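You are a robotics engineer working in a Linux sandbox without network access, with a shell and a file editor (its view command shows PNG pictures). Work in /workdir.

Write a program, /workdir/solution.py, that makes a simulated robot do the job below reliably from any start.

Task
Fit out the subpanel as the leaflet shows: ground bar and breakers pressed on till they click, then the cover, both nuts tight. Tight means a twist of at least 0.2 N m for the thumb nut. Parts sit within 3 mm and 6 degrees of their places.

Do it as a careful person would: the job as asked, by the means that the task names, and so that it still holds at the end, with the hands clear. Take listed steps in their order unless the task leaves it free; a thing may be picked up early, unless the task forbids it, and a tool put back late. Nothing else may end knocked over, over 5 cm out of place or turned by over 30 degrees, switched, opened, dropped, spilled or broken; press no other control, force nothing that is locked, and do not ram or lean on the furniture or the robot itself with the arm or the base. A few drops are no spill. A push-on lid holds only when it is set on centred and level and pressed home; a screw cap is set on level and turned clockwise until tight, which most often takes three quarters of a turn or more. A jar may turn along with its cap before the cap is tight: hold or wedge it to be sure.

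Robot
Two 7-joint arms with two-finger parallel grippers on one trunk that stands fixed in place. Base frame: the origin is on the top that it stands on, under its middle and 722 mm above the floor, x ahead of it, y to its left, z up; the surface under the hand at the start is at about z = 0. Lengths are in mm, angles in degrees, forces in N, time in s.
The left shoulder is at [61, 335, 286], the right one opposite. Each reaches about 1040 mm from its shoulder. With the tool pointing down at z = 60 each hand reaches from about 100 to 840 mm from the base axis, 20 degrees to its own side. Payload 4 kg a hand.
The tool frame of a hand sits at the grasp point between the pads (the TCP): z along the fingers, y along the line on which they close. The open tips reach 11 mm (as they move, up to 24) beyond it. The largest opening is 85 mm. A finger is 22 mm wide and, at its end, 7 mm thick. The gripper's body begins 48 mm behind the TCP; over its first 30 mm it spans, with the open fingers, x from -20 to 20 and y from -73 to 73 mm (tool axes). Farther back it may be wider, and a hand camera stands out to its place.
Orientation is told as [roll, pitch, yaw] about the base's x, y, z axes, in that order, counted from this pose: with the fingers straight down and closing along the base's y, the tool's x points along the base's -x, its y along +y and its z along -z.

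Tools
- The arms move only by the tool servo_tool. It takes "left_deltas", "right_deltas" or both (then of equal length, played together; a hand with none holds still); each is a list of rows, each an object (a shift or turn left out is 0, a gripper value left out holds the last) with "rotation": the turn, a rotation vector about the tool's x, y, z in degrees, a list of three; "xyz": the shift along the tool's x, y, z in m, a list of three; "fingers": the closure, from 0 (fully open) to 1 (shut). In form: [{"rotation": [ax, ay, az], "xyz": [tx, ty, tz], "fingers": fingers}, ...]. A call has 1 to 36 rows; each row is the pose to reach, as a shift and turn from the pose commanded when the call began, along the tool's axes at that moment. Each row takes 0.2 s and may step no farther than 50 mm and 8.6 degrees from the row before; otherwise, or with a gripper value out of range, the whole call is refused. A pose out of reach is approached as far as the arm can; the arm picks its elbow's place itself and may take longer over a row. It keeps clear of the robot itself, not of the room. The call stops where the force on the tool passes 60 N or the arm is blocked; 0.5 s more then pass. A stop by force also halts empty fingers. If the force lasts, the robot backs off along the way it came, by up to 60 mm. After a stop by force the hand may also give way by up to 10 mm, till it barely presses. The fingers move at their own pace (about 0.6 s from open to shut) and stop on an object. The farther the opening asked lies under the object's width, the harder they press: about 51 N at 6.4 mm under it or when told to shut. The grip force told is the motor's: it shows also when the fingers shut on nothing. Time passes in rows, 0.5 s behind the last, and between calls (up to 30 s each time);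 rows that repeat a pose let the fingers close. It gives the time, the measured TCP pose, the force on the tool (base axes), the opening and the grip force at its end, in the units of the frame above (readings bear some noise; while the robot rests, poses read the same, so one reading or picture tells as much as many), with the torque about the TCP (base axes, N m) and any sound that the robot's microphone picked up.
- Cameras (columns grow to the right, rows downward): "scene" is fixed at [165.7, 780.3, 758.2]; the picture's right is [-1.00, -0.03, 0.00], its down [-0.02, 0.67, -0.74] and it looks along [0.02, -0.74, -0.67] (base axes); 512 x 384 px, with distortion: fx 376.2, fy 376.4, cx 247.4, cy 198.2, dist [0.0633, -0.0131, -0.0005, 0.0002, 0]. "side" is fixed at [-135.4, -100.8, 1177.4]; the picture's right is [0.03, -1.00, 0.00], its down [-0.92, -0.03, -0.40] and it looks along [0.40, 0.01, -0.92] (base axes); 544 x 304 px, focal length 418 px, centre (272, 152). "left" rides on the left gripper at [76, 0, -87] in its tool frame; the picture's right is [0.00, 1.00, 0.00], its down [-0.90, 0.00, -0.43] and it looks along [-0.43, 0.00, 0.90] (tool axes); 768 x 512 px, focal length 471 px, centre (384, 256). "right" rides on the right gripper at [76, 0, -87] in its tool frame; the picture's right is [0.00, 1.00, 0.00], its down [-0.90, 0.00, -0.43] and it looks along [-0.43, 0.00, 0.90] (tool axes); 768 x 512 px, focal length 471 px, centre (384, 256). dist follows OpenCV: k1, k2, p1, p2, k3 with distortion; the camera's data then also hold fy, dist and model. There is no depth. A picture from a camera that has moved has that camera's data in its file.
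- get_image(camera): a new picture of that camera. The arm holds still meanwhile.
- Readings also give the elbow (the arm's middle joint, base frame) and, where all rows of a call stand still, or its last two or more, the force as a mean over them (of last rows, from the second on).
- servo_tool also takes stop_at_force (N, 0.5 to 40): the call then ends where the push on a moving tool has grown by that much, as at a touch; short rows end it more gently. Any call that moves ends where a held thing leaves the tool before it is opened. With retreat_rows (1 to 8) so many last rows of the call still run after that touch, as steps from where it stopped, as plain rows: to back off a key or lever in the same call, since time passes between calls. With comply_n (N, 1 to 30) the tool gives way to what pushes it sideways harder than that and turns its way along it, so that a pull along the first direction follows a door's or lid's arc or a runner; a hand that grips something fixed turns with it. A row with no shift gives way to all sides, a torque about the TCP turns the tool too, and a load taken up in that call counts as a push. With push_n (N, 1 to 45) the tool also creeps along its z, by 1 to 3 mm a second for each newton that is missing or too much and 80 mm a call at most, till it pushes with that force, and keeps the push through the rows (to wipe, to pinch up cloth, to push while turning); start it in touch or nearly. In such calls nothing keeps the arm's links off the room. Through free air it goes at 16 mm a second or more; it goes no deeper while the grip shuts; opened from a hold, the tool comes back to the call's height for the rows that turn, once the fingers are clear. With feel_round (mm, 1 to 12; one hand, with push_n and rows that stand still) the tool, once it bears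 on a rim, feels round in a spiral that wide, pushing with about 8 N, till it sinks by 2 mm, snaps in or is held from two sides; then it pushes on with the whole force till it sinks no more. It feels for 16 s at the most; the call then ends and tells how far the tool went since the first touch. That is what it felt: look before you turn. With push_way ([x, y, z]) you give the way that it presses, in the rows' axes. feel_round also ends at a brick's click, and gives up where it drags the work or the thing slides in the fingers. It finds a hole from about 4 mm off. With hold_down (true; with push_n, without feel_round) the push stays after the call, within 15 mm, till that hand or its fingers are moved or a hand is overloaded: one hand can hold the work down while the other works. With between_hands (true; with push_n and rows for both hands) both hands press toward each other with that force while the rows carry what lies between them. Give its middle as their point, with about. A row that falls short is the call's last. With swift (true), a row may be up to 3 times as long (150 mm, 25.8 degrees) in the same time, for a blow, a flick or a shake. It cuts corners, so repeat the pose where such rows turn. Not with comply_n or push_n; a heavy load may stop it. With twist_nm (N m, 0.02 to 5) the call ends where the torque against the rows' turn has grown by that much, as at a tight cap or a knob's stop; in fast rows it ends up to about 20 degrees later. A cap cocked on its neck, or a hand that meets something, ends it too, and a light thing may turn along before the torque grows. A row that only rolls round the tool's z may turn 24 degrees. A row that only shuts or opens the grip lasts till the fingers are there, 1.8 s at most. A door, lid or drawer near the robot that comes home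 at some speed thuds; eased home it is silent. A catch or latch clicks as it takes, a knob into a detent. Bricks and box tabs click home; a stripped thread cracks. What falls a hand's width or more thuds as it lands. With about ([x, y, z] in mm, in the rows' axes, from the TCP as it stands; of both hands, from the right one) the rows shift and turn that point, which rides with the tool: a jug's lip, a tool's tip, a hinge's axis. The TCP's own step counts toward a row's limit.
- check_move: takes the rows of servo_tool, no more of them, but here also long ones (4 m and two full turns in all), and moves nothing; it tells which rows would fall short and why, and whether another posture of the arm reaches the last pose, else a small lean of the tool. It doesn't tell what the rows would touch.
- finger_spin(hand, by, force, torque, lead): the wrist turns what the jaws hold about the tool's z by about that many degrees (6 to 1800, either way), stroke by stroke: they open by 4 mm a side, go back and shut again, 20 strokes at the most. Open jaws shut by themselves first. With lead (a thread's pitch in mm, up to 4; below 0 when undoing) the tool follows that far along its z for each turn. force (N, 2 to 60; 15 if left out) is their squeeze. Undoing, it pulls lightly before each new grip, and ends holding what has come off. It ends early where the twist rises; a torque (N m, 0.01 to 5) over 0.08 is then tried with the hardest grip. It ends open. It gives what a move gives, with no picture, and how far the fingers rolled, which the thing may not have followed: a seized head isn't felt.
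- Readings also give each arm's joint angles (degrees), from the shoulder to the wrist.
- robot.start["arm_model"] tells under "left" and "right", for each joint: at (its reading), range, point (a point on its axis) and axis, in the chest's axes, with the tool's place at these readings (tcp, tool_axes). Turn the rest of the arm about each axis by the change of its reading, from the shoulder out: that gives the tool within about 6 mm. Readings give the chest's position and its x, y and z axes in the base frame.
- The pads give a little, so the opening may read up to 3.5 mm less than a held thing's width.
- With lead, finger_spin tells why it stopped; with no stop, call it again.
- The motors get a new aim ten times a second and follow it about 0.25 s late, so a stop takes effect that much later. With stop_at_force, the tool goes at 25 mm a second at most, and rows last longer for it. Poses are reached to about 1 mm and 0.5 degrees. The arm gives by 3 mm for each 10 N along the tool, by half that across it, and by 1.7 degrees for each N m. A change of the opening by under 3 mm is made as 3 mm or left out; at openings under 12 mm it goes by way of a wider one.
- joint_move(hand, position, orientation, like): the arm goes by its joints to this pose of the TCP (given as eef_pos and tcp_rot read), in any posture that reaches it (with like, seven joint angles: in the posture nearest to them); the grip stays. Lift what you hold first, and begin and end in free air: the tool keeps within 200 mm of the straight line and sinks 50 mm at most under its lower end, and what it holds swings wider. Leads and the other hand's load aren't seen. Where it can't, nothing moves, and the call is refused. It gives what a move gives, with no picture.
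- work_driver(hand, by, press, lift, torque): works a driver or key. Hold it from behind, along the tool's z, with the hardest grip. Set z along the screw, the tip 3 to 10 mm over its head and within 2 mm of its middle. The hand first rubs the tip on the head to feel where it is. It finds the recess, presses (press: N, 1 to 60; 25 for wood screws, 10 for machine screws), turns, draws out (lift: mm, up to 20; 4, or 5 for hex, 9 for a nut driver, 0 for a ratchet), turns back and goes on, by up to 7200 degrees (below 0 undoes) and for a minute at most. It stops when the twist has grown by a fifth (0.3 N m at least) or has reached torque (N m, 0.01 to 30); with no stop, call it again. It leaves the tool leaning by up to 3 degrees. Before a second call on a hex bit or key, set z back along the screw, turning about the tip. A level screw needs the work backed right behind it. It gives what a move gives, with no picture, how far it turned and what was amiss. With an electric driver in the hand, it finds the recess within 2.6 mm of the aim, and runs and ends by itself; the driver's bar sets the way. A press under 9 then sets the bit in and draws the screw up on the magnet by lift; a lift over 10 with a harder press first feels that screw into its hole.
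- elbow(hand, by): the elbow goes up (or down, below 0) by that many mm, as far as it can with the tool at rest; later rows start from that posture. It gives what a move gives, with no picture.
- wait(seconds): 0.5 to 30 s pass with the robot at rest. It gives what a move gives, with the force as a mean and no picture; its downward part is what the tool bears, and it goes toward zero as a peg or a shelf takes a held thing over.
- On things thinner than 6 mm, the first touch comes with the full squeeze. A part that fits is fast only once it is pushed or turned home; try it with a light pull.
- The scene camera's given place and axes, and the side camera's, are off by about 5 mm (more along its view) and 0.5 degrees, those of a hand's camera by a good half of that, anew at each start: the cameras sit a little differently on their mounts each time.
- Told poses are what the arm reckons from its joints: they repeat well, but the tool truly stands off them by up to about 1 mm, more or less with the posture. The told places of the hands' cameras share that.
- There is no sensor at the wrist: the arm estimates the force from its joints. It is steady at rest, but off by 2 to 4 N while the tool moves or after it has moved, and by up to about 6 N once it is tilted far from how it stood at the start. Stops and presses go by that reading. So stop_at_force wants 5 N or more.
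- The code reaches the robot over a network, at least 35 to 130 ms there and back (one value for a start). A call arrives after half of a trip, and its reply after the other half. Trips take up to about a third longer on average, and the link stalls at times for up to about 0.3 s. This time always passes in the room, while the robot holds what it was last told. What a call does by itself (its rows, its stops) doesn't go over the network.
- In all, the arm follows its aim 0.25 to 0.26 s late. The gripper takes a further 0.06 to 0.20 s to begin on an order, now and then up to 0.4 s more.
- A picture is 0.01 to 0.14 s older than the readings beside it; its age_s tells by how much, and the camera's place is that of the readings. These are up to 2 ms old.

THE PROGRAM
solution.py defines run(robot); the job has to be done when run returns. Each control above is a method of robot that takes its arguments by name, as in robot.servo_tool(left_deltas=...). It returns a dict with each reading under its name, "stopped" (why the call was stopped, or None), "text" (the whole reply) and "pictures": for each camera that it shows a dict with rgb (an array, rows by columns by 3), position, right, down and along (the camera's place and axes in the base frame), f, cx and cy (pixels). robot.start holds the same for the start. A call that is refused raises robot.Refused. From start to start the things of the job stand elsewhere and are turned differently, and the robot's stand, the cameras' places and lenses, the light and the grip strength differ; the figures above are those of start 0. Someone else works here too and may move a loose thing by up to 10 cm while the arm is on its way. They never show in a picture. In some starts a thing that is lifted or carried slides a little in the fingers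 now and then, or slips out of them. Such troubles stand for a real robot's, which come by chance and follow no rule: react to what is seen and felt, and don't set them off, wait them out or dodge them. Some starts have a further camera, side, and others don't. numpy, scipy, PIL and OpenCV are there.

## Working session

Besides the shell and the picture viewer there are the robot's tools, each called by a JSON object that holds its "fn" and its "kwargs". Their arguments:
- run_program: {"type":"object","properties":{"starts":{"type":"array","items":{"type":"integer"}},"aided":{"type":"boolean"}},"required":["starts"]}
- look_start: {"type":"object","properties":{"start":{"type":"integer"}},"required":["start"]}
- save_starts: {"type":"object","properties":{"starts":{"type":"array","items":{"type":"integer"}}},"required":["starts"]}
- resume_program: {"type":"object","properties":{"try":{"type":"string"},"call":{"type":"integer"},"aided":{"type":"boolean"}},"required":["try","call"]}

Start 0 reads:
time_s: 0.0
left_eef_pos: [431.7, 157.4, 362.4]
left_tcp_rot: [0.0, 0.0, 0.0]
left_contact_force: [0.0, 0.0, 0.0]
left_torque: [0.0, 0.0, 0.0]
left_width: 85.3
left_grip_force: 0.1
left_joint angles: [8.3, 14.7, -22.2, 80.4, 5.5, 85.9, 149.8]
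left_elbow: [164.0, 320.9, 693.0]
right_eef_pos: [470.5, -272.0, 347.4]
right_tcp_rot: [0.1, -0.1, 0.1]
right_contact_force: [0.0, 0.0, 0.0]
right_torque: [0.0, 0.0, 0.0]
right_width: 85.3
right_grip_force: 0.0
right_joint angles: [-38.0, 34.3, -82.4, 81.2, 34.1, 92.9, 139.3]
right_elbow: [236.0, -482.2, 637.0]
chest position: [0.2, -0.0, 285.8]
chest axes: [[1.0, 0.0004, 0.0], [-0.0004, 1.0, 0.0], [0.0, 0.0, 1.0]]
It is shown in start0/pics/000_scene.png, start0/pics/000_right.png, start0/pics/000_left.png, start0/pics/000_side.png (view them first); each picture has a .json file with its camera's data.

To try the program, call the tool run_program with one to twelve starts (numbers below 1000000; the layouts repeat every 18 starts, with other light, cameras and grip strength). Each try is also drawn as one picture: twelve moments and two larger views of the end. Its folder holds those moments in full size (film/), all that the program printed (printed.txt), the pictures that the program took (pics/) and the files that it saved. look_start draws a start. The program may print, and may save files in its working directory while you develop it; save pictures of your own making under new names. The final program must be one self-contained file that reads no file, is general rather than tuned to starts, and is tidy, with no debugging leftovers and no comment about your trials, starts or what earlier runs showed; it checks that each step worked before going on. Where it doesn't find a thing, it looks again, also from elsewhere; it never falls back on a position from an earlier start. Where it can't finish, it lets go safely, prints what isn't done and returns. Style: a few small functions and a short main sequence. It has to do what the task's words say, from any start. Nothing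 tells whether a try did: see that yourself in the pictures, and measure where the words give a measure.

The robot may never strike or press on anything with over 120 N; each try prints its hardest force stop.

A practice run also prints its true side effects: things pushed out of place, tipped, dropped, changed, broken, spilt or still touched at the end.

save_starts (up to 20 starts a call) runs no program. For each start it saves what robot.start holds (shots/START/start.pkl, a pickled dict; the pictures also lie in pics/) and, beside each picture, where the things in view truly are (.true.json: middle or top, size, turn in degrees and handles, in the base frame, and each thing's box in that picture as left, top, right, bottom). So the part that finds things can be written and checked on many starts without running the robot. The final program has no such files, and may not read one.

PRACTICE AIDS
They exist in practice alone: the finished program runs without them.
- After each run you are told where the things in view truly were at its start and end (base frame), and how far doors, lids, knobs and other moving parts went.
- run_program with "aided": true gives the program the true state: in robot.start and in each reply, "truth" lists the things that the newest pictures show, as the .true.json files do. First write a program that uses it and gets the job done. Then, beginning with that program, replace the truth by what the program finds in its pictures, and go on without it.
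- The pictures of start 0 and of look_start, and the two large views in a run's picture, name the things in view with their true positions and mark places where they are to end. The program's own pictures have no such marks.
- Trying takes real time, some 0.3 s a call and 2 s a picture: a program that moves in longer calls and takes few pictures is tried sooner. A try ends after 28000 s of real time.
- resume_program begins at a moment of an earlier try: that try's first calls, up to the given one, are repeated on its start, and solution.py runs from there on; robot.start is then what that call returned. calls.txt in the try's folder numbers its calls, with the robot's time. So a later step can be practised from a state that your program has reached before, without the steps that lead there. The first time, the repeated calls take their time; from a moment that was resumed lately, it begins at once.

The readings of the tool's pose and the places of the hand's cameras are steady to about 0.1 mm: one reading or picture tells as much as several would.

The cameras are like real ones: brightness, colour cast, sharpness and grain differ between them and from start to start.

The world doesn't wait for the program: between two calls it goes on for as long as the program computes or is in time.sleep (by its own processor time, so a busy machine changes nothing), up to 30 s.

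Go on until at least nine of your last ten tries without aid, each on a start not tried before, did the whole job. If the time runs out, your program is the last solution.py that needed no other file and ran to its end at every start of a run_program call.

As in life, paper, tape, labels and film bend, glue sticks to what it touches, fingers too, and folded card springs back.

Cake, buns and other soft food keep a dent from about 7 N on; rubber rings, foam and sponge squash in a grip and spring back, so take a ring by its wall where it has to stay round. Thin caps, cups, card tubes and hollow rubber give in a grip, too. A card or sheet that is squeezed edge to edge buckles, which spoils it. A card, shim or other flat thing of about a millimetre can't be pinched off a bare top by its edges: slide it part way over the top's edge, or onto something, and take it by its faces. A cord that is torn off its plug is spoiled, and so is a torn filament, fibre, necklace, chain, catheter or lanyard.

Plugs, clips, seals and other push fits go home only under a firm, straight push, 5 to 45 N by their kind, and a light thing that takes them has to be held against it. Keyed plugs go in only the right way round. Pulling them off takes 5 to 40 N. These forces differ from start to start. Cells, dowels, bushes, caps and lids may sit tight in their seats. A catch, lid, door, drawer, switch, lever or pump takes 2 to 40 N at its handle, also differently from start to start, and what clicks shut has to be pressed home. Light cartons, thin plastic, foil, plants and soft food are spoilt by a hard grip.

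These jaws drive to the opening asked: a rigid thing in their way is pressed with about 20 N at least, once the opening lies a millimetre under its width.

```bash
cd /workdir; ls -laR . | head -50; cat start0/pics/*.json
```

```text
.:
total 16
drwxr-xr-x  4 agent agent 4096 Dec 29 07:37 .
drwxr-xr-x 22 root  root  4096 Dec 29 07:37 ..
drwxr-xr-x  2 agent agent 4096 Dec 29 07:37 pics
drwxr-xr-x  3 agent agent 4096 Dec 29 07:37 start0

./pics:
total 8
drwxr-xr-x 2 agent agent 4096 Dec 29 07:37 .
drwxr-xr-x 4 agent agent 4096 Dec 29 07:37 ..

./start0:
total 12
drwxr-xr-x 3 agent agent 4096 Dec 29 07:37 .
drwxr-xr-x 4 agent agent 4096 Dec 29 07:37 ..
drwxr-xr-x 2 agent agent 4096 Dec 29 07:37 pics

./start0/pics:
total 1584
drwxr-xr-x 2 agent agent   4096 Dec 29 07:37 .
drwxr-xr-x 3 agent agent   4096 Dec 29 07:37 ..
-rw-r--r-- 1 agent agent    193 Jan  1  1970 000_left.json
-rw-r--r-- 1 agent agent 476322 Jan  1  1970 000_left.png
-rw-r--r-- 1 agent agent    193 Jan  1  1970 000_right.json
-rw-r--r-- 1 agent agent 496456 Jan  1  1970 000_right.png
-rw-r--r-- 1 agent agent    274 Jan  1  1970 000_scene.json
-rw-r--r-- 1 agent agent 314703 Jan  1  1970 000_scene.png
-rw-r--r-- 1 agent agent    198 Jan  1  1970 000_side.json
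-rw-r--r-- 1 agent agent 301242 Jan  1  1970 000_side.png
{"position": [355.2, 157.2, 449.9], "right": [0.0002, 1.0, -0.0008], "down": [0.9028, 0.0002, 0.4301], "along": [0.4301, -0.0007, -0.9028], "f": 471.4, "cx": 384.0, "cy": 256.0, "age_s": 0.073}{"position": [394.2, -272.3, 434.1], "right": [-0.0005, 1.0, 0.0004], "down": [0.9023, 0.0003, 0.4312], "along": [0.4312, 0.0006, -0.9023], "f": 471.4, "cx": 384.0, "cy": 256.0, "age_s": 0.069}{"position": [165.7, 780.3, 758.2], "right": [-0.9995, -0.0319, 0.0], "down": [-0.0213, 0.668, -0.7439], "along": [0.0237, -0.7435, -0.6683], "f": 376.2, "cx": 247.4, "cy": 198.2, "fy": 376.4, "dist": [0.0633, -0.0131, -0.0005, 0.0002, 0], "model": "radial", "age_s": 0.091}{"position": [-135.4, -100.8, 1177.4], "right": [0.0319, -0.9995, 0.0], "down": [-0.9163, -0.0293, -0.3994], "along": [0.3992, 0.0127, -0.9168], "f": 417.6, "cx": 272.0, "cy": 152.0, "age_s": 0.072}
```

View /workdir/start0/pics/000_scene.png

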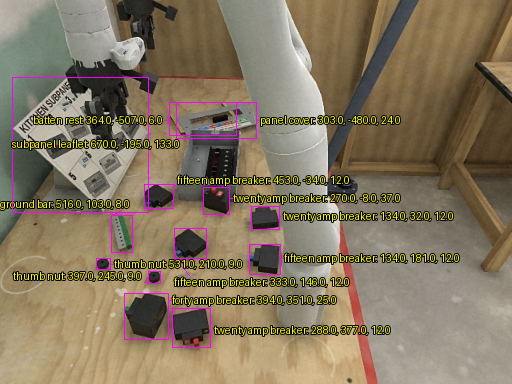

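View /workdir/start0/pics/000_right.png

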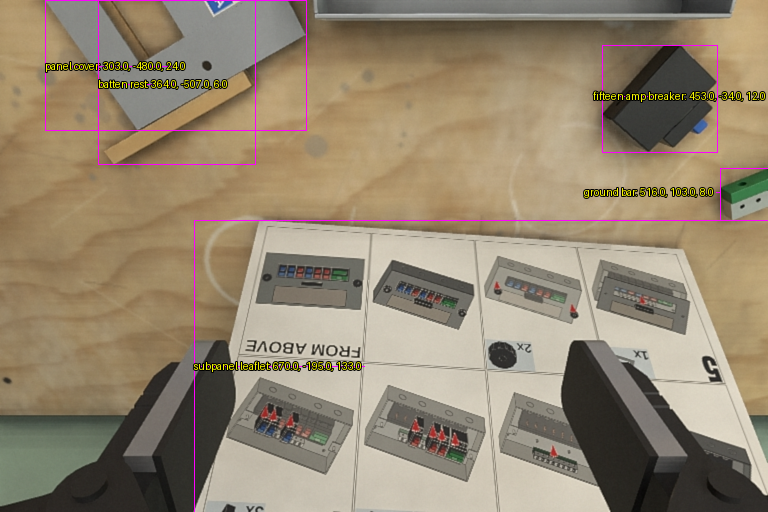

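View /workdir/start0/pics/000_left.png

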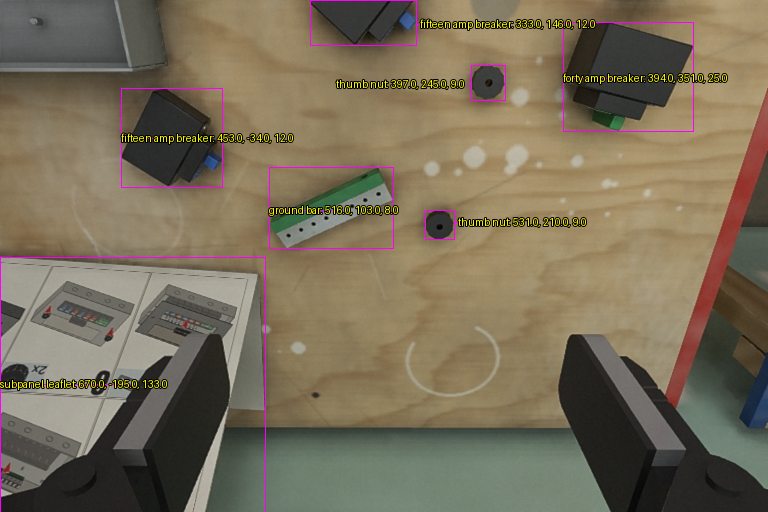

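View /workdir/start0/pics/000_side.png

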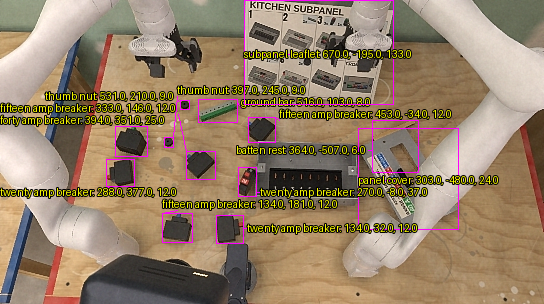

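{"fn": "save_starts", "kwargs": {"starts": [0,1,2,3,4,5,6,7,8,9,10,11,12,13,14,15,16,17]}}

```text
shots/0: start.pkl, pics/000_scene.true.json, pics/000_right.true.json, pics/000_left.true.json, pics/000_side.true.json
shots/1: start.pkl, pics/000_scene.true.json, pics/000_right.true.json, pics/000_left.true.json, pics/000_side.true.json
shots/2: start.pkl, pics/000_scene.true.json, pics/000_right.true.json, pics/000_left.true.json, pics/000_side.true.json
shots/3: start.pkl, pics/000_scene.true.json, pics/000_right.true.json, pics/000_left.true.json, pics/000_side.true.json
shots/4: start.pkl, pics/000_scene.true.json, pics/000_right.true.json, pics/000_left.true.json, pics/000_side.true.json
shots/5: start.pkl, pics/000_scene.true.json, pics/000_right.true.json, pics/000_left.true.json, pics/000_side.true.json
shots/6: start.pkl, pics/000_scene.true.json, pics/000_right.true.json, pics/000_left.true.json, pics/000_side.true.json
shots/7: start.pkl, pics/000_scene.true.json, pics/000_right.true.json, pics/000_left.true.json, pics/000_side.true.json
shots/8: start.pkl, pics/000_scene.true.json, pics/000_right.true.json, pics/000_left.true.json, pics/000_side.true.json
shots/9: start.pkl, pics/000_scene.true.json, pics/000_right.true.json, pics/000_left.true.json, pics/000_side.true.json
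shots/10: start.pkl, pics/000_scene.true.json, pics/000_right.true.json, pics/000_left.true.json, pics/000_side.true.json
shots/11: start.pkl, pics/000_scene.true.json, pics/000_right.true.json, pics/000_left.true.json, pics/000_side.true.json
shots/12: start.pkl, pics/000_scene.true.json, pics/000_right.true.json, pics/000_left.true.json, pics/000_side.true.json
shots/13: start.pkl, pics/000_scene.true.json, pics/000_right.true.json, pics/000_left.true.json, pics/000_side.true.json
shots/14: start.pkl, pics/000_scene.true.json, pics/000_right.true.json, pics/000_left.true.json, pics/000_side.true.json
shots/15: start.pkl, pics/000_scene.true.json, pics/000_right.true.json, pics/000_left.true.json, pics/000_side.true.json
shots/16: start.pkl, pics/000_scene.true.json, pics/000_right.true.json, pics/000_left.true.json, pics/000_side.true.json
shots/17: start.pkl, pics/000_scene.true.json, pics/000_right.true.json, pics/000_left.true.json, pics/000_side.true.json
```

```bash
cd /workdir; ls -R shots | head -40; nproc; free -g; python3 -c "import cv2, scipy, numpy; print(cv2.__version__, scipy.__version__, numpy.__version__)"; python3 --version; pip list 2>/dev/null
```

```text
shots:
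0
1
10
11
12
13
14
15
16
17
2
3
4
5
6
7
8
9

shots/0:
pics
start.pkl

shots/0/pics:
000_left.json
000_left.png
000_left.true.json
000_right.json
000_right.png
000_right.true.json
000_scene.json
000_scene.png
000_scene.true.json
000_side.json
000_side.png
000_side.true.json

shots/1:
pics
2
               total        used        free      shared  buff/cache   available
Mem:               3           0           3           0           0           3
Swap:              0           0           0
4.12.0 1.16.1 2.3.5
Python 3.13.15
```

```bash
cd /workdir; cat shots/0/pics/000_side.true.json; echo; python3 -c "
import pickle
d=pickle.load(open('shots/0/start.pkl','rb'))
for k,v in d.items():
    if k=='pictures':
        for c,p in v.items(): print(c,{a:(b if a!='rgb' else b.shape) for a,b in p.items()})
    else: print(k,':',v)
"; python3 -c "
import pkgutil
print([m.name for m in pkgutil.iter_modules() if 'site-packages' in str(m.module_finder) or 'dist-packages' in str(m.module_finder)])"; which gcc g++ cc clang
```

```text
{"time_s": 0.0, "things": [{"name": "panel cover", "centre": [303.0, -480.0, 24.0], "size": [290.0, 170.0, 24.0], "yaw": 26.0, "tilt": 0, "foot_top_z": [12.0, 36.0], "box": [358, 128, 458, 229]}, {"name": "forty amp breaker", "centre": [394.0, 351.0, 25.0], "size": [50.0, 72.0, 74.0], "yaw": 162.0, "tilt": 90, "foot_top_z": [0.0, 50.0], "box": [115, 126, 147, 156]}, {"name": "twenty amp breaker", "centre": [270.0, -8.0, 37.0], "size": [24.0, 72.0, 74.0], "yaw": 68.0, "tilt": 0, "foot_top_z": [0.0, 74.0], "box": [238, 167, 256, 196]}, {"name": "twenty amp breaker", "centre": [134.0, 32.0, 12.0], "size": [24.0, 72.0, 74.0], "yaw": 96.0, "tilt": 90, "foot_top_z": [0.0, 24.0], "box": [216, 215, 243, 243]}, {"name": "fifteen amp breaker", "centre": [453.0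, -34.0, 12.0], "size": [24.0, 72.0, 74.0], "yaw": -130.0, "tilt": 90, "foot_top_z": [0.0, 24.0], "box": [248, 117, 275, 142]}, {"name": "twenty amp breaker", "centre": [288.0, 377.0, 12.0], "size": [24.0, 72.0, 74.0], "yaw": -79.0, "tilt": 90, "foot_top_z": [0.0, 24.0], "box": [106, 159, 134, 186]}, {"name": "fifteen amp breaker", "centre": [134.0, 181.0, 12.0], "size": [24.0, 72.0, 74.0], "yaw": 170.0, "tilt": 90, "foot_top_z": [0.0, 24.0], "box": [162, 213, 192, 242]}, {"name": "fifteen amp breaker", "centre": [333.0, 146.0, 12.0], "size": [24.0, 72.0, 74.0], "yaw": -135.0, "tilt": 90, "foot_top_z": [0.0, 24.0], "box": [186, 151, 215, 179]}, {"name": "ground bar", "centre": [516.0, 103.0, 8.0], "size": [120.0, 16.0, 32.0], "yaw": 116.0, "tilt": 96, "foot_top_z": [-2.0, 17.0], "box": [198, 99, 237, 122]}, {"name": "thumb nut", "centre": [531.0, 210.0, 9.0], "size": [27.0, 27.0, 17.0], "yaw": -15.0, "tilt": 0, "foot_top_z": [0.0, 17.0], "box": [180, 100, 189, 109]}, {"name": "thumb nut", "centre": [397.0, 245.0, 9.0], "size": [27.0, 27.0, 17.0], "yaw": -66.0, "tilt": 0, "foot_top_z": [0.0, 17.0], "box": [164, 137, 173, 147]}, {"name": "subpanel leaflet", "centre": [670.0, -195.0, 133.0], "size": [420.0, 193.0, 265.0], "yaw": -94.0, "tilt": 0, "foot_top_z": [0.0, 265.0], "box": [244, 0, 393, 104]}, {"name": "batten rest", "centre": [364.0, -507.0, 6.0], "size": [150.0, 234.0, 12.0], "yaw": -63.0, "tilt": 0, "foot_top_z": [0.0, 12.0], "box": [372, 120, 418, 172]}]}
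stopped : None
text : time_s: 0.0
left_eef_pos: [431.7, 157.4, 362.4]
left_tcp_rot: [0.0, 0.0, 0.0]
left_contact_force: [0.0, 0.0, 0.0]
left_torque: [0.0, 0.0, 0.0]
left_width: 85.3
left_grip_force: 0.1
left_joint angles: [8.3, 14.7, -22.2, 80.4, 5.5, 85.9, 149.8]
left_elbow: [164.0, 320.9, 693.0]
right_eef_pos: [470.5, -272.0, 347.4]
right_tcp_rot: [0.1, -0.1, 0.1]
right_contact_force: [0.0, 0.0, 0.0]
right_torque: [0.0, 0.0, 0.0]
right_width: 85.3
right_grip_force: 0.0
right_joint angles: [-38.0, 34.3, -82.4, 81.2, 34.1, 92.9, 139.3]
right_elbow: [236.0, -482.2, 637.0]
chest position: [0.2, -0.0, 285.8]
chest axes: [[1.0, 0.0004, 0.0], [-0.0004, 1.0, 0.0], [0.0, 0.0, 1.0]]
time_s : 0.0
left_eef_pos : [431.7, 157.4, 362.4]
left_tcp_rot : [0.0, 0.0, 0.0]
left_contact_force : [0.0, 0.0, 0.0]
left_torque : [0.0, 0.0, 0.0]
left_width : 85.3
left_grip_force : 0.1
left_joint angles : [8.3, 14.7, -22.2, 80.4, 5.5, 85.9, 149.8]
left_elbow : [164.0, 320.9, 693.0]
right_eef_pos : [470.5, -272.0, 347.4]
right_tcp_rot : [0.1, -0.1, 0.1]
right_contact_force : [0.0, 0.0, 0.0]
right_torque : [0.0, 0.0, 0.0]
right_width : 85.3
right_grip_force : 0.0
right_joint angles : [-38.0, 34.3, -82.4, 81.2, 34.1, 92.9, 139.3]
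right_elbow : [236.0, -482.2, 637.0]
chest position : [0.2, -0.0, 285.8]
chest axes : [[1.0, 0.0004, 0.0], [-0.0004, 1.0, 0.0], [0.0, 0.0, 1.0]]
scene {'position': array([165.7, 780.3, 758.2]), 'right': array([-0.9995, -0.0319,  0.    ]), 'down': array([-0.0213,  0.668 , -0.7439]), 'along': array([ 0.0237, -0.7435, -0.6683]), 'f': 376.2, 'cx': 247.4, 'cy': 198.2, 'fy': 376.4, 'dist': array([ 0.0633, -0.0131, -0.0005,  0.0002,  0.    ]), 'model': 'radial', 'age_s': 0.091, 'rgb': (384, 512, 3)}
right {'position': array([ 394.2, -272.3,  434.1]), 'right': array([-5.e-04,  1.e+00,  4.e-04]), 'down': array([9.023e-01, 3.000e-04, 4.312e-01]), 'along': array([ 4.312e-01,  6.000e-04, -9.023e-01]), 'f': 471.4, 'cx': 384.0, 'cy': 256.0, 'age_s': 0.069, 'rgb': (512, 768, 3)}
left {'position': array([355.2, 157.2, 449.9]), 'right': array([ 2.e-04,  1.e+00, -8.e-04]), 'down': array([9.028e-01, 2.000e-04, 4.301e-01]), 'along': array([ 4.301e-01, -7.000e-04, -9.028e-01]), 'f': 471.4, 'cx': 384.0, 'cy': 256.0, 'age_s': 0.073, 'rgb': (512, 768, 3)}
side {'position': array([-135.4, -100.8, 1177.4]), 'right': array([ 0.0319, -0.9995,  0.    ]), 'down': array([-0.9163, -0.0293, -0.3994]), 'along': array([ 0.3992,  0.0127, -0.9168]), 'f': 417.6, 'cx': 272.0, 'cy': 152.0, 'age_s': 0.072, 'rgb': (304, 544, 3)}
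arm_model : {'left': {'at': [8.26, 14.67, -22.16, 80.44, 5.47, 85.94, 149.85], 'range': [[-175.0, 175.0], [-126.0, 126.0], [-175.0, 175.0], [2.0, 145.0], [-175.0, 175.0], [-117.0, 117.0], [-175.0, 175.0]], 'point': [[60.0, 330.0, -128.3], [60.8, 335.3, 0.0], [114.4, 334.0, 203.6], [164.0, 320.8, 407.7], [340.6, 210.9, 393.6], [431.9, 157.7, 386.1], [431.8, 157.4, 218.7]], 'axis': [[0.0, 0.0, -1.0], [0.1436, 0.9896, 0.0], [0.2506, -0.0364, 0.9674], [0.4941, 0.8642, -0.0955], [0.8626, -0.501, -0.0706], [0.5022, 0.8647, -0.0004], [0.0, -0.0005, -1.0]], 'slides': [False, False, False, False, False, False, False], 'tcp': [431.8, 157.4, 76.6], 'tool_axes': [[-1.0, -0.0001, 0.0], [-0.0001, 1.0, -0.0005], [0.0, -0.0005, -1.0]]}, 'right': {'at': [-38.04, 34.34, -82.43, 81.22, 34.05, 92.92, 139.27], 'range': [[-175.0, 175.0], [-126.0, 126.0], [-175.0, 175.0], [2.0, 145.0], [-175.0, 175.0], [-117.0, 117.0], [-175.0, 175.0]], 'point': [[60.0, -330.0, -128.3], [56.7, -334.2, 0.0], [146.2, -412.4, 173.8], [236.1, -481.6, 351.0], [390.1, -341.8, 365.6], [470.1, -272.6, 371.2], [470.2, -272.3, 203.7]], 'axis': [[0.0, 0.0, 1.0], [0.6162, 0.7876, 0.0], [-0.4442, 0.3476, -0.8257], [-0.5635, 0.6081, 0.5591], [-0.7561, -0.6523, -0.0526], [-0.6532, 0.7572, -0.0001], [-0.0013, -0.001, 1.0]], 'slides': [False, False, False, False, False, False, False], 'tcp': [470.4, -272.1, 61.7], 'tool_axes': [[-1.0, -0.0009, -0.0013], [-0.0009, 1.0, 0.001], [0.0013, 0.001, -1.0]]}}
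['OpenGL', 'PIL', 'absl', 'etils', 'fsspec', 'glfw', 'importlib_resources', 'mujoco', 'numpy', 'scipy', 'typing_extensions', 'zipp']which: no gcc in (/usr/local/sbin:/usr/local/bin:/usr/sbin:/usr/bin:/sbin:/bin)
which: no g++ in (/usr/local/sbin:/usr/local/bin:/usr/sbin:/usr/bin:/sbin:/bin)
which: no cc in (/usr/local/sbin:/usr/local/bin:/usr/sbin:/usr/bin:/sbin:/bin)
which: no clang in (/usr/local/sbin:/usr/local/bin:/usr/sbin:/usr/bin:/sbin:/bin)
```

```bash
cd /workdir; mkdir -p v; python3 -c "
import cv2,numpy as np
for k in range(3):
    ims=[cv2.resize(cv2.imread(f'shots/{i}/pics/000_side.png'),(816,456),interpolation=cv2.INTER_CUBIC) for i in range(6*k,6*k+6)]
    cv2.imwrite(f'v/side{k}.png',np.vstack([np.hstack(ims[2*j:2*j+2]) for j in range(3)]))
"
```

```text
(no output)
```

View /workdir/v/side0.png

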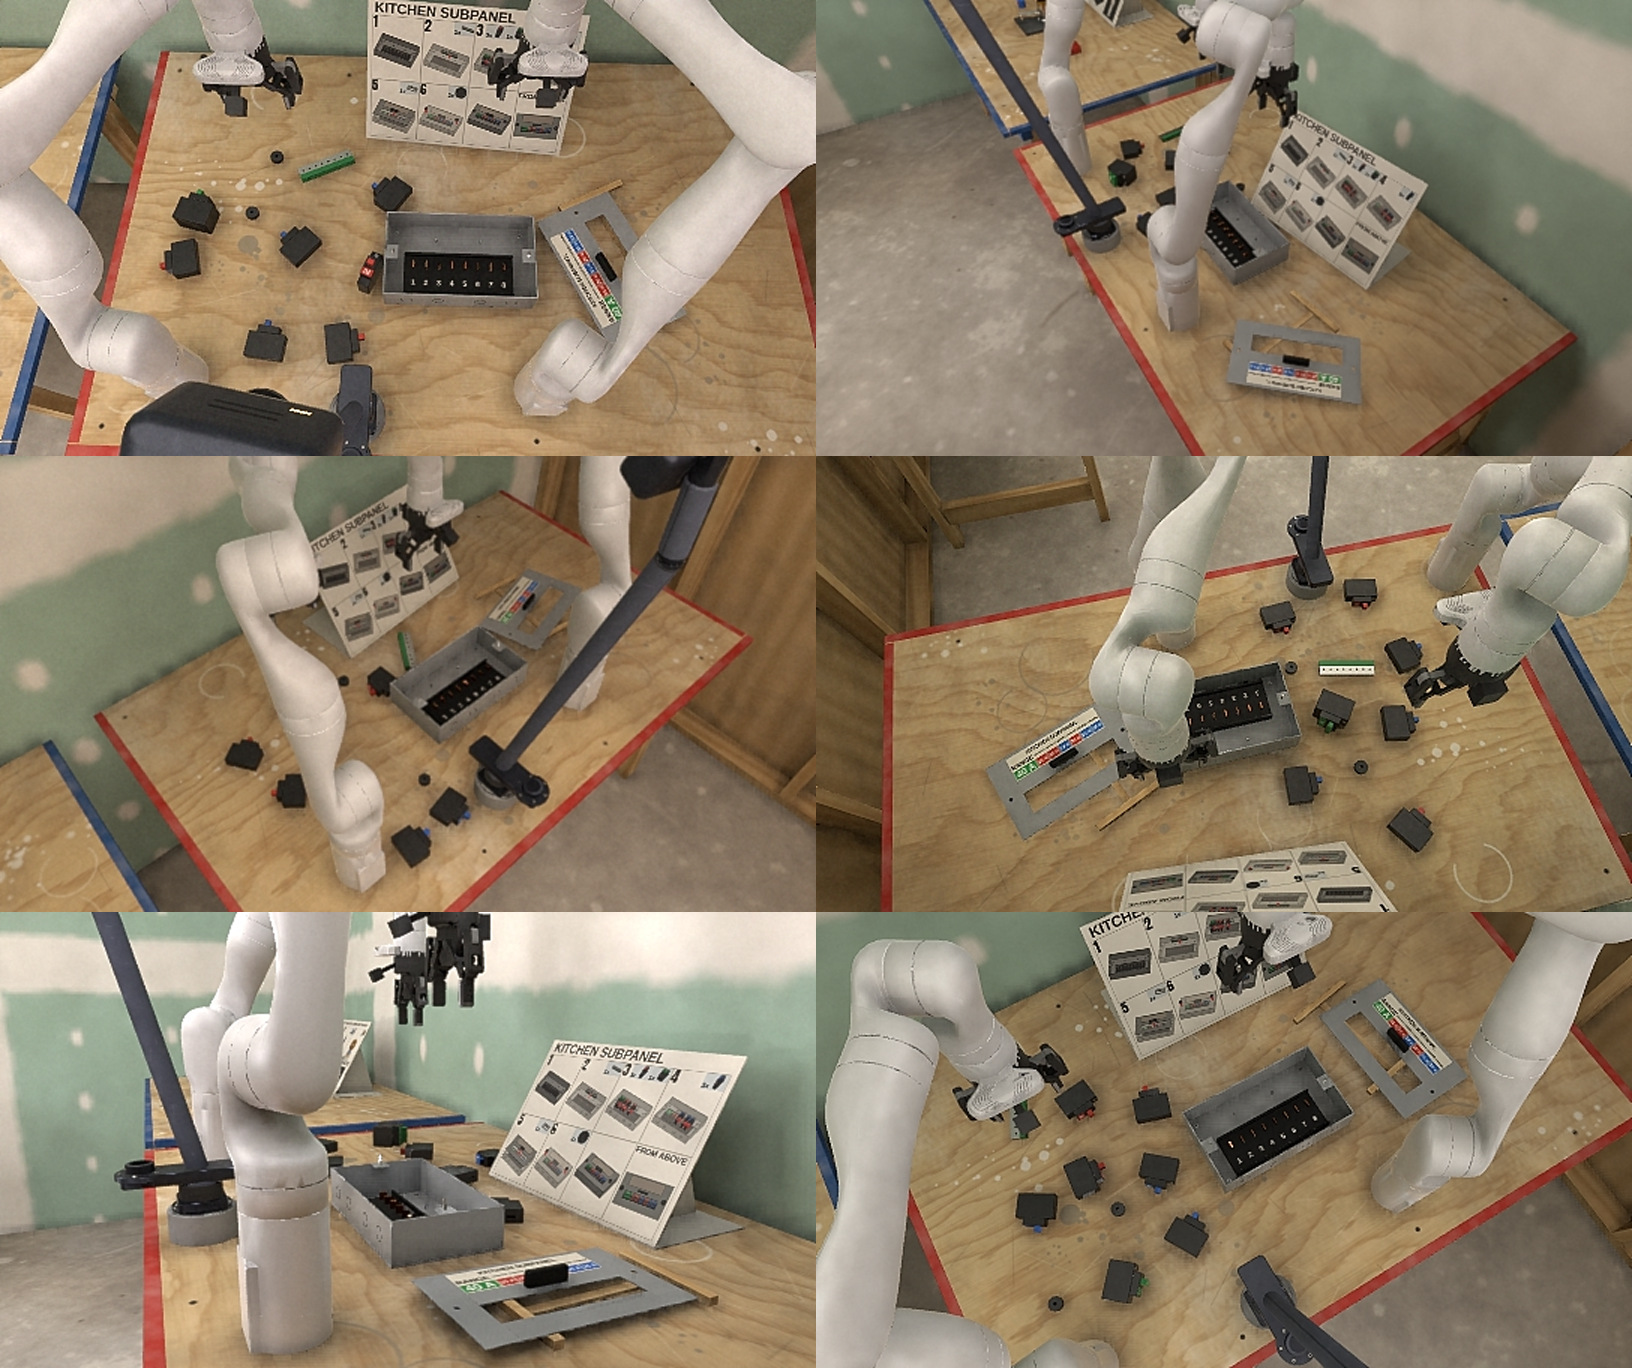

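View /workdir/v/side1.png

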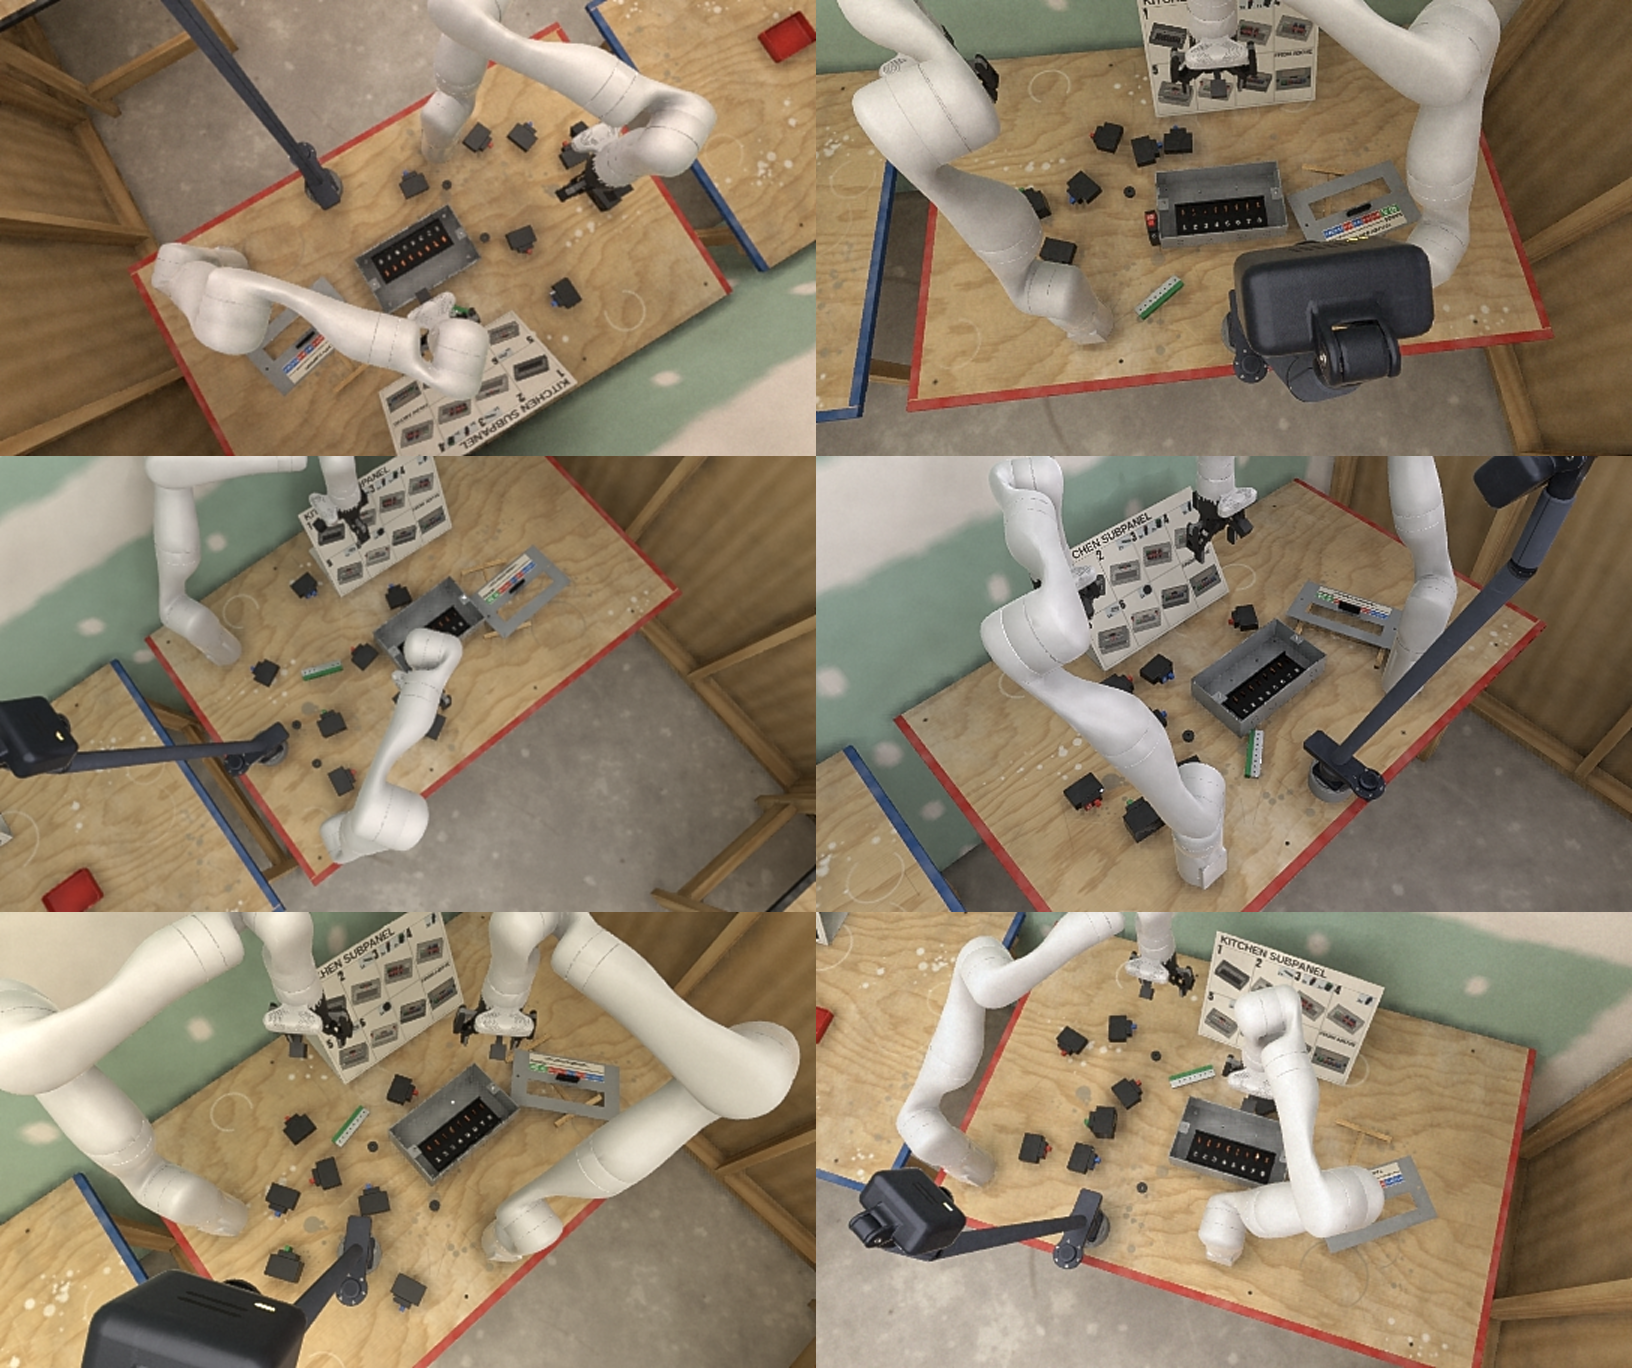

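View /workdir/v/side2.png

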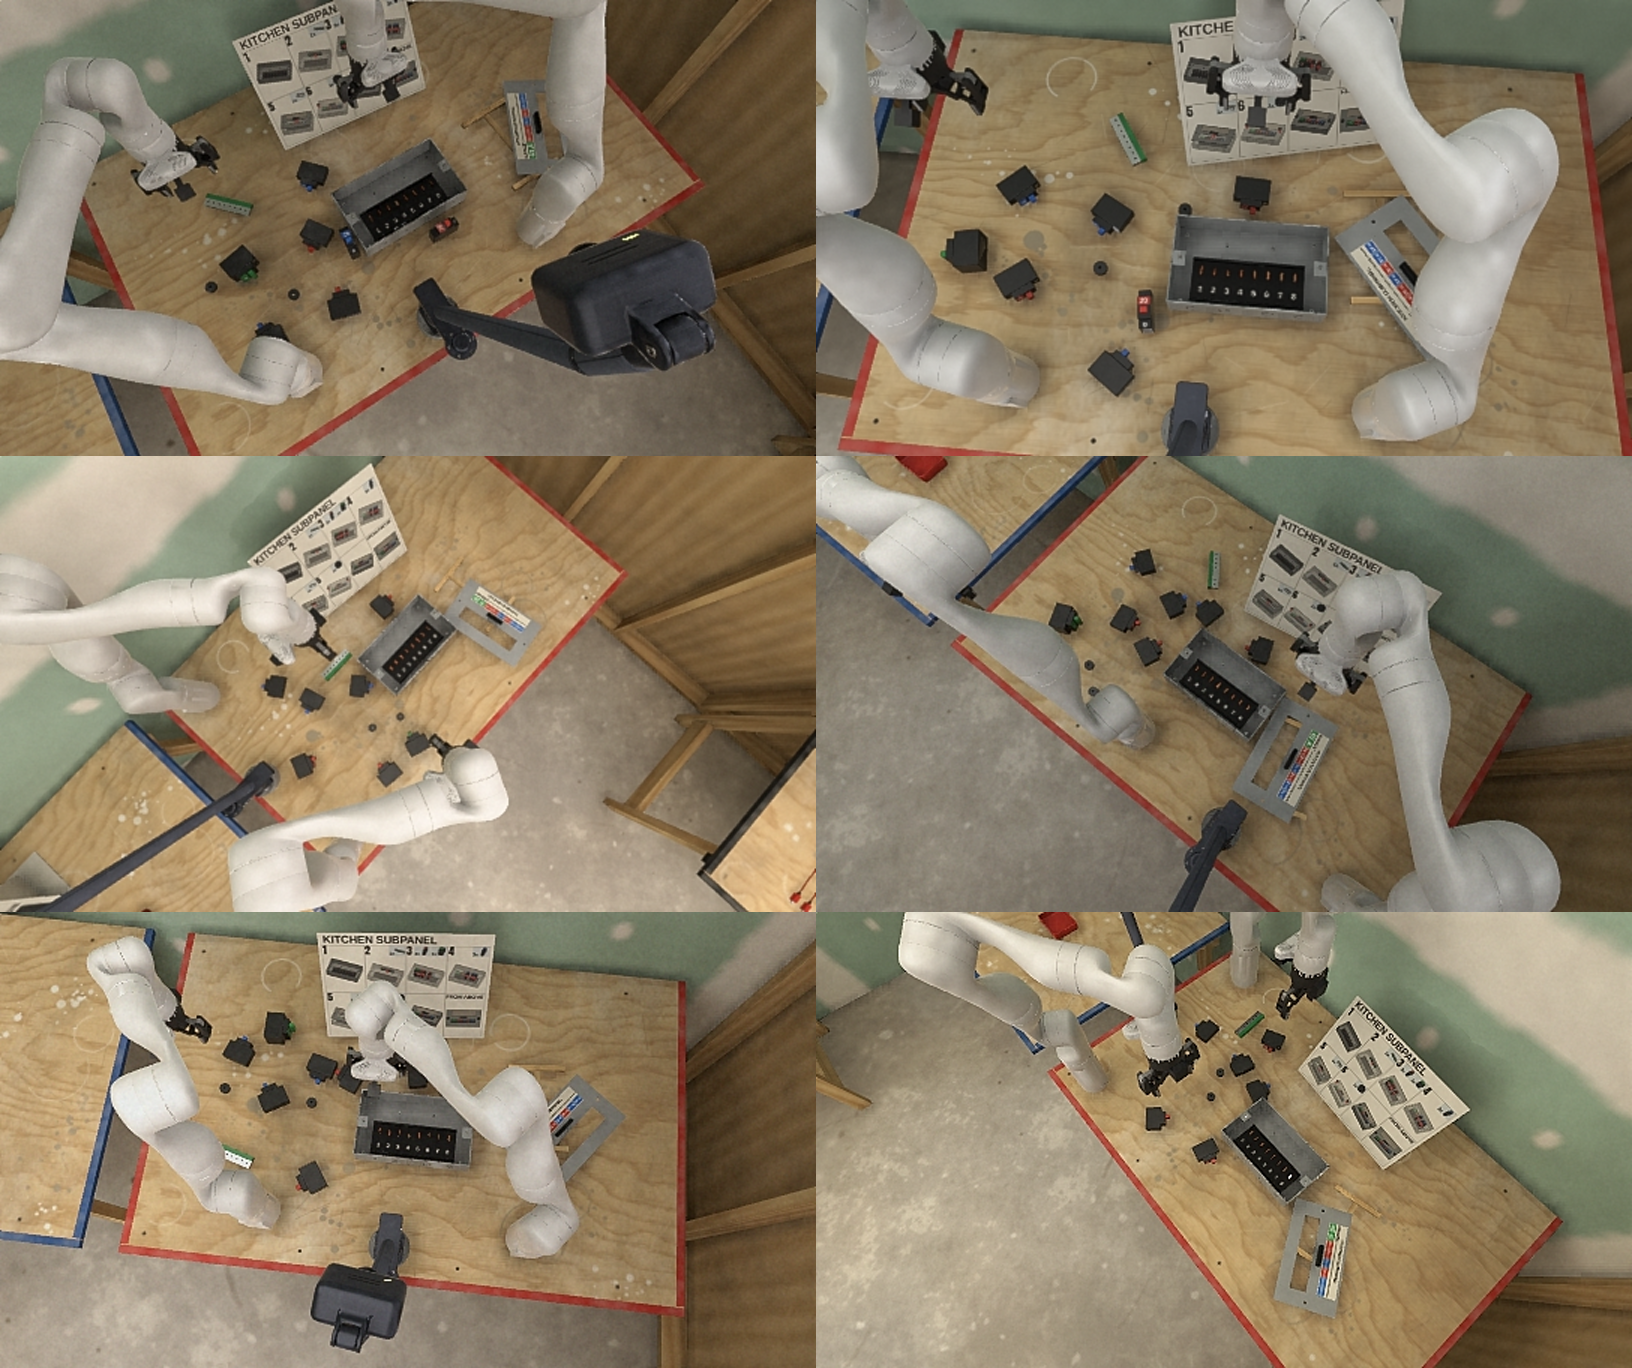

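```bash
cd /workdir; cat > truth.py <<'E'
import json,glob
def things(s):
    out=[]
    for f in sorted(glob.glob(f'/workdir/shots/{s}/pics/*.true.json')):
        for t in json.load(open(f))['things']:
            if not any(o['name']==t['name'] and o['centre']==t['centre'] for o in out): out.append(t)
    return sorted(out,key=lambda t:t['name'])
if __name__=='__main__':
    import sys
    for s in sys.argv[1:]:
        print('--',s)
        for t in things(s): print(' ',t['name'],[int(x) for x in t['centre']],[int(x) for x in t['size']],'yaw',int(t['yaw']),'tilt',t['tilt'],{k:v for k,v in t.items() if k not in('name','centre','size','yaw','tilt','box','foot_top_z')} or '')
E
python3 truth.py 0 1 2 3 4 5
```

```text
-- 0
  batten rest [364, -507, 6] [150, 234, 12] yaw -63 tilt 0 
  fifteen amp breaker [453, -34, 12] [24, 72, 74] yaw -130 tilt 90 
  fifteen amp breaker [134, 181, 12] [24, 72, 74] yaw 170 tilt 90 
  fifteen amp breaker [333, 146, 12] [24, 72, 74] yaw -135 tilt 90 
  forty amp breaker [394, 351, 25] [50, 72, 74] yaw 162 tilt 90 
  ground bar [516, 103, 8] [120, 16, 32] yaw 116 tilt 96 
  panel cover [303, -480, 24] [290, 170, 24] yaw 26 tilt 0 
  subpanel leaflet [670, -195, 133] [420, 193, 265] yaw -94 tilt 0 
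  thumb nut [531, 210, 9] [27, 27, 17] yaw -15 tilt 0 
  thumb nut [397, 245, 9] [27, 27, 17] yaw -66 tilt 0 
  twenty amp breaker [270, -8, 37] [24, 72, 74] yaw 68 tilt 0 
  twenty amp breaker [134, 32, 12] [24, 72, 74] yaw 96 tilt 90 
  twenty amp breaker [288, 377, 12] [24, 72, 74] yaw -79 tilt 90 
-- 1
  fifteen amp breaker [133, -16, 12] [24, 72, 74] yaw -83 tilt 90 
  fifteen amp breaker [331, 179, 12] [24, 72, 74] yaw 146 tilt 90 
  fifteen amp breaker [477, 180, 12] [24, 72, 74] yaw -32 tilt 90 
  forty amp breaker [145, 196, 25] [50, 72, 74] yaw 20 tilt 90 
  ground bar [400, 313, 8] [120, 16, 32] yaw -176 tilt 96 
  panel cover [217, -579, 20] [290, 170, 24] yaw 138 tilt 3 
  subpanel leaflet [546, -290, 133] [420, 193, 265] yaw -80 tilt 0 
  thumb nut [562, -33, 9] [27, 27, 17] yaw 75 tilt 0 
  thumb nut [429, -29, 9] [27, 27, 17] yaw -22 tilt 0 
  twenty amp breaker [241, 304, 12] [24, 72, 74] yaw 161 tilt 90 
  twenty amp breaker [360, 67, 12] [24, 72, 74] yaw 95 tilt 90 
  twenty amp breaker [231, 27, 12] [24, 72, 74] yaw 89 tilt 90 
-- 2
  batten rest [334, -449, 6] [150, 234, 12] yaw -96 tilt 0 
  fifteen amp breaker [22, 109, 12] [24, 72, 74] yaw 8 tilt 90 
  fifteen amp breaker [387, 168, 12] [24, 72, 74] yaw 35 tilt 90 
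  fifteen amp breaker [19, 217, 12] [24, 72, 74] yaw 81 tilt 90 
  forty amp breaker [496, 195, 25] [50, 72, 74] yaw 152 tilt 90 
  ground bar [426, -118, 8] [120, 16, 32] yaw -32 tilt 96 
  panel cover [323, -477, 20] [290, 170, 24] yaw -75 tilt 3 
  subpanel leaflet [617, -196, 133] [420, 193, 265] yaw -85 tilt 0 
  thumb nut [116, 105, 9] [27, 27, 17] yaw 18 tilt 0 
  thumb nut [450, 67, 9] [27, 27, 17] yaw 160 tilt 0 
  twenty amp breaker [286, 340, 12] [24, 72, 74] yaw -135 tilt 90 
  twenty amp breaker [429, 355, 12] [24, 72, 74] yaw 121 tilt 90 
  twenty amp breaker [383, 7, 12] [24, 72, 74] yaw -90 tilt 90 
-- 3
  batten rest [327, -542, 6] [150, 234, 12] yaw -65 tilt 0 
  fifteen amp breaker [470, -148, 12] [24, 72, 74] yaw -100 tilt 90 
  fifteen amp breaker [391, 87, 12] [24, 72, 74] yaw -105 tilt 90 
  fifteen amp breaker [240, 158, 12] [24, 72, 74] yaw -85 tilt 90 
  forty amp breaker [342, -53, 25] [50, 72, 74] yaw 137 tilt 90 
  ground bar [241, 17, 8] [120, 16, 32] yaw 77 tilt 96 
  panel cover [318, -605, 21] [290, 170, 24] yaw 111 tilt 4 
  subpanel leaflet [669, -320, 133] [420, 193, 265] yaw -95 tilt 0 
  thumb nut [213, -102, 9] [27, 27, 17] yaw 123 tilt 0 
  thumb nut [462, -26, 9] [27, 27, 17] yaw -168 tilt 0 
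  twenty amp breaker [596, 36, 12] [24, 72, 74] yaw -62 tilt 90 
  twenty amp breaker [70, 108, 12] [24, 72, 74] yaw 163 tilt 90 
  twenty amp breaker [91, -94, 12] [24, 72, 74] yaw 180 tilt 90 
-- 4
  fifteen amp breaker [260, 275, 12] [24, 72, 74] yaw -22 tilt 90 
  fifteen amp breaker [602, 193, 12] [24, 72, 74] yaw 1 tilt 90 
  fifteen amp breaker [284, 445, 12] [24, 72, 74] yaw 27 tilt 90 
  forty amp breaker [474, 452, 25] [50, 72, 74] yaw 137 tilt 90 
  ground bar [120, 205, 8] [120, 16, 32] yaw -124 tilt 96 
  panel cover [363, -372, 22] [290, 170, 24] yaw 3 tilt 2 
  subpanel leaflet [660, -93, 133] [420, 193, 265] yaw -86 tilt 0 
  thumb nut [276, 172, 9] [27, 27, 17] yaw -34 tilt 0 
  thumb nut [374, 125, 9] [27, 27, 17] yaw 112 tilt 0 
  twenty amp breaker [470, 113, 12] [24, 72, 74] yaw -75 tilt 90 
  twenty amp breaker [449, -98, 12] [24, 72, 74] yaw -116 tilt 90 
  twenty amp breaker [483, 319, 12] [24, 72, 74] yaw -29 tilt 90 
-- 5
  batten rest [374, -449, 6] [150, 234, 12] yaw -78 tilt 0 
  fifteen amp breaker [184, 61, 12] [24, 72, 74] yaw 117 tilt 90 
  fifteen amp breaker [313, 62, 12] [24, 72, 74] yaw -44 tilt 90 
  fifteen amp breaker [363, 301, 12] [24, 72, 74] yaw -34 tilt 90 
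  forty amp breaker [157, 207, 25] [50, 72, 74] yaw 45 tilt 90 
  ground bar [575, 246, 8] [120, 16, 32] yaw 158 tilt 96 
  panel cover [314, -499, 23] [290, 170, 24] yaw -176 tilt 2 
  subpanel leaflet [647, -232, 133] [420, 193, 265] yaw -91 tilt 0 
  thumb nut [191, 340, 9] [27, 27, 17] yaw 146 tilt 0 
  thumb nut [291, 161, 9] [27, 27, 17] yaw -36 tilt 0 
  twenty amp breaker [524, 130, 12] [24, 72, 74] yaw 4 tilt 90 
  twenty amp breaker [381, 181, 12] [24, 72, 74] yaw 82 tilt 90 
  twenty amp breaker [454, 2, 12] [24, 72, 74] yaw 159 tilt 90 
```

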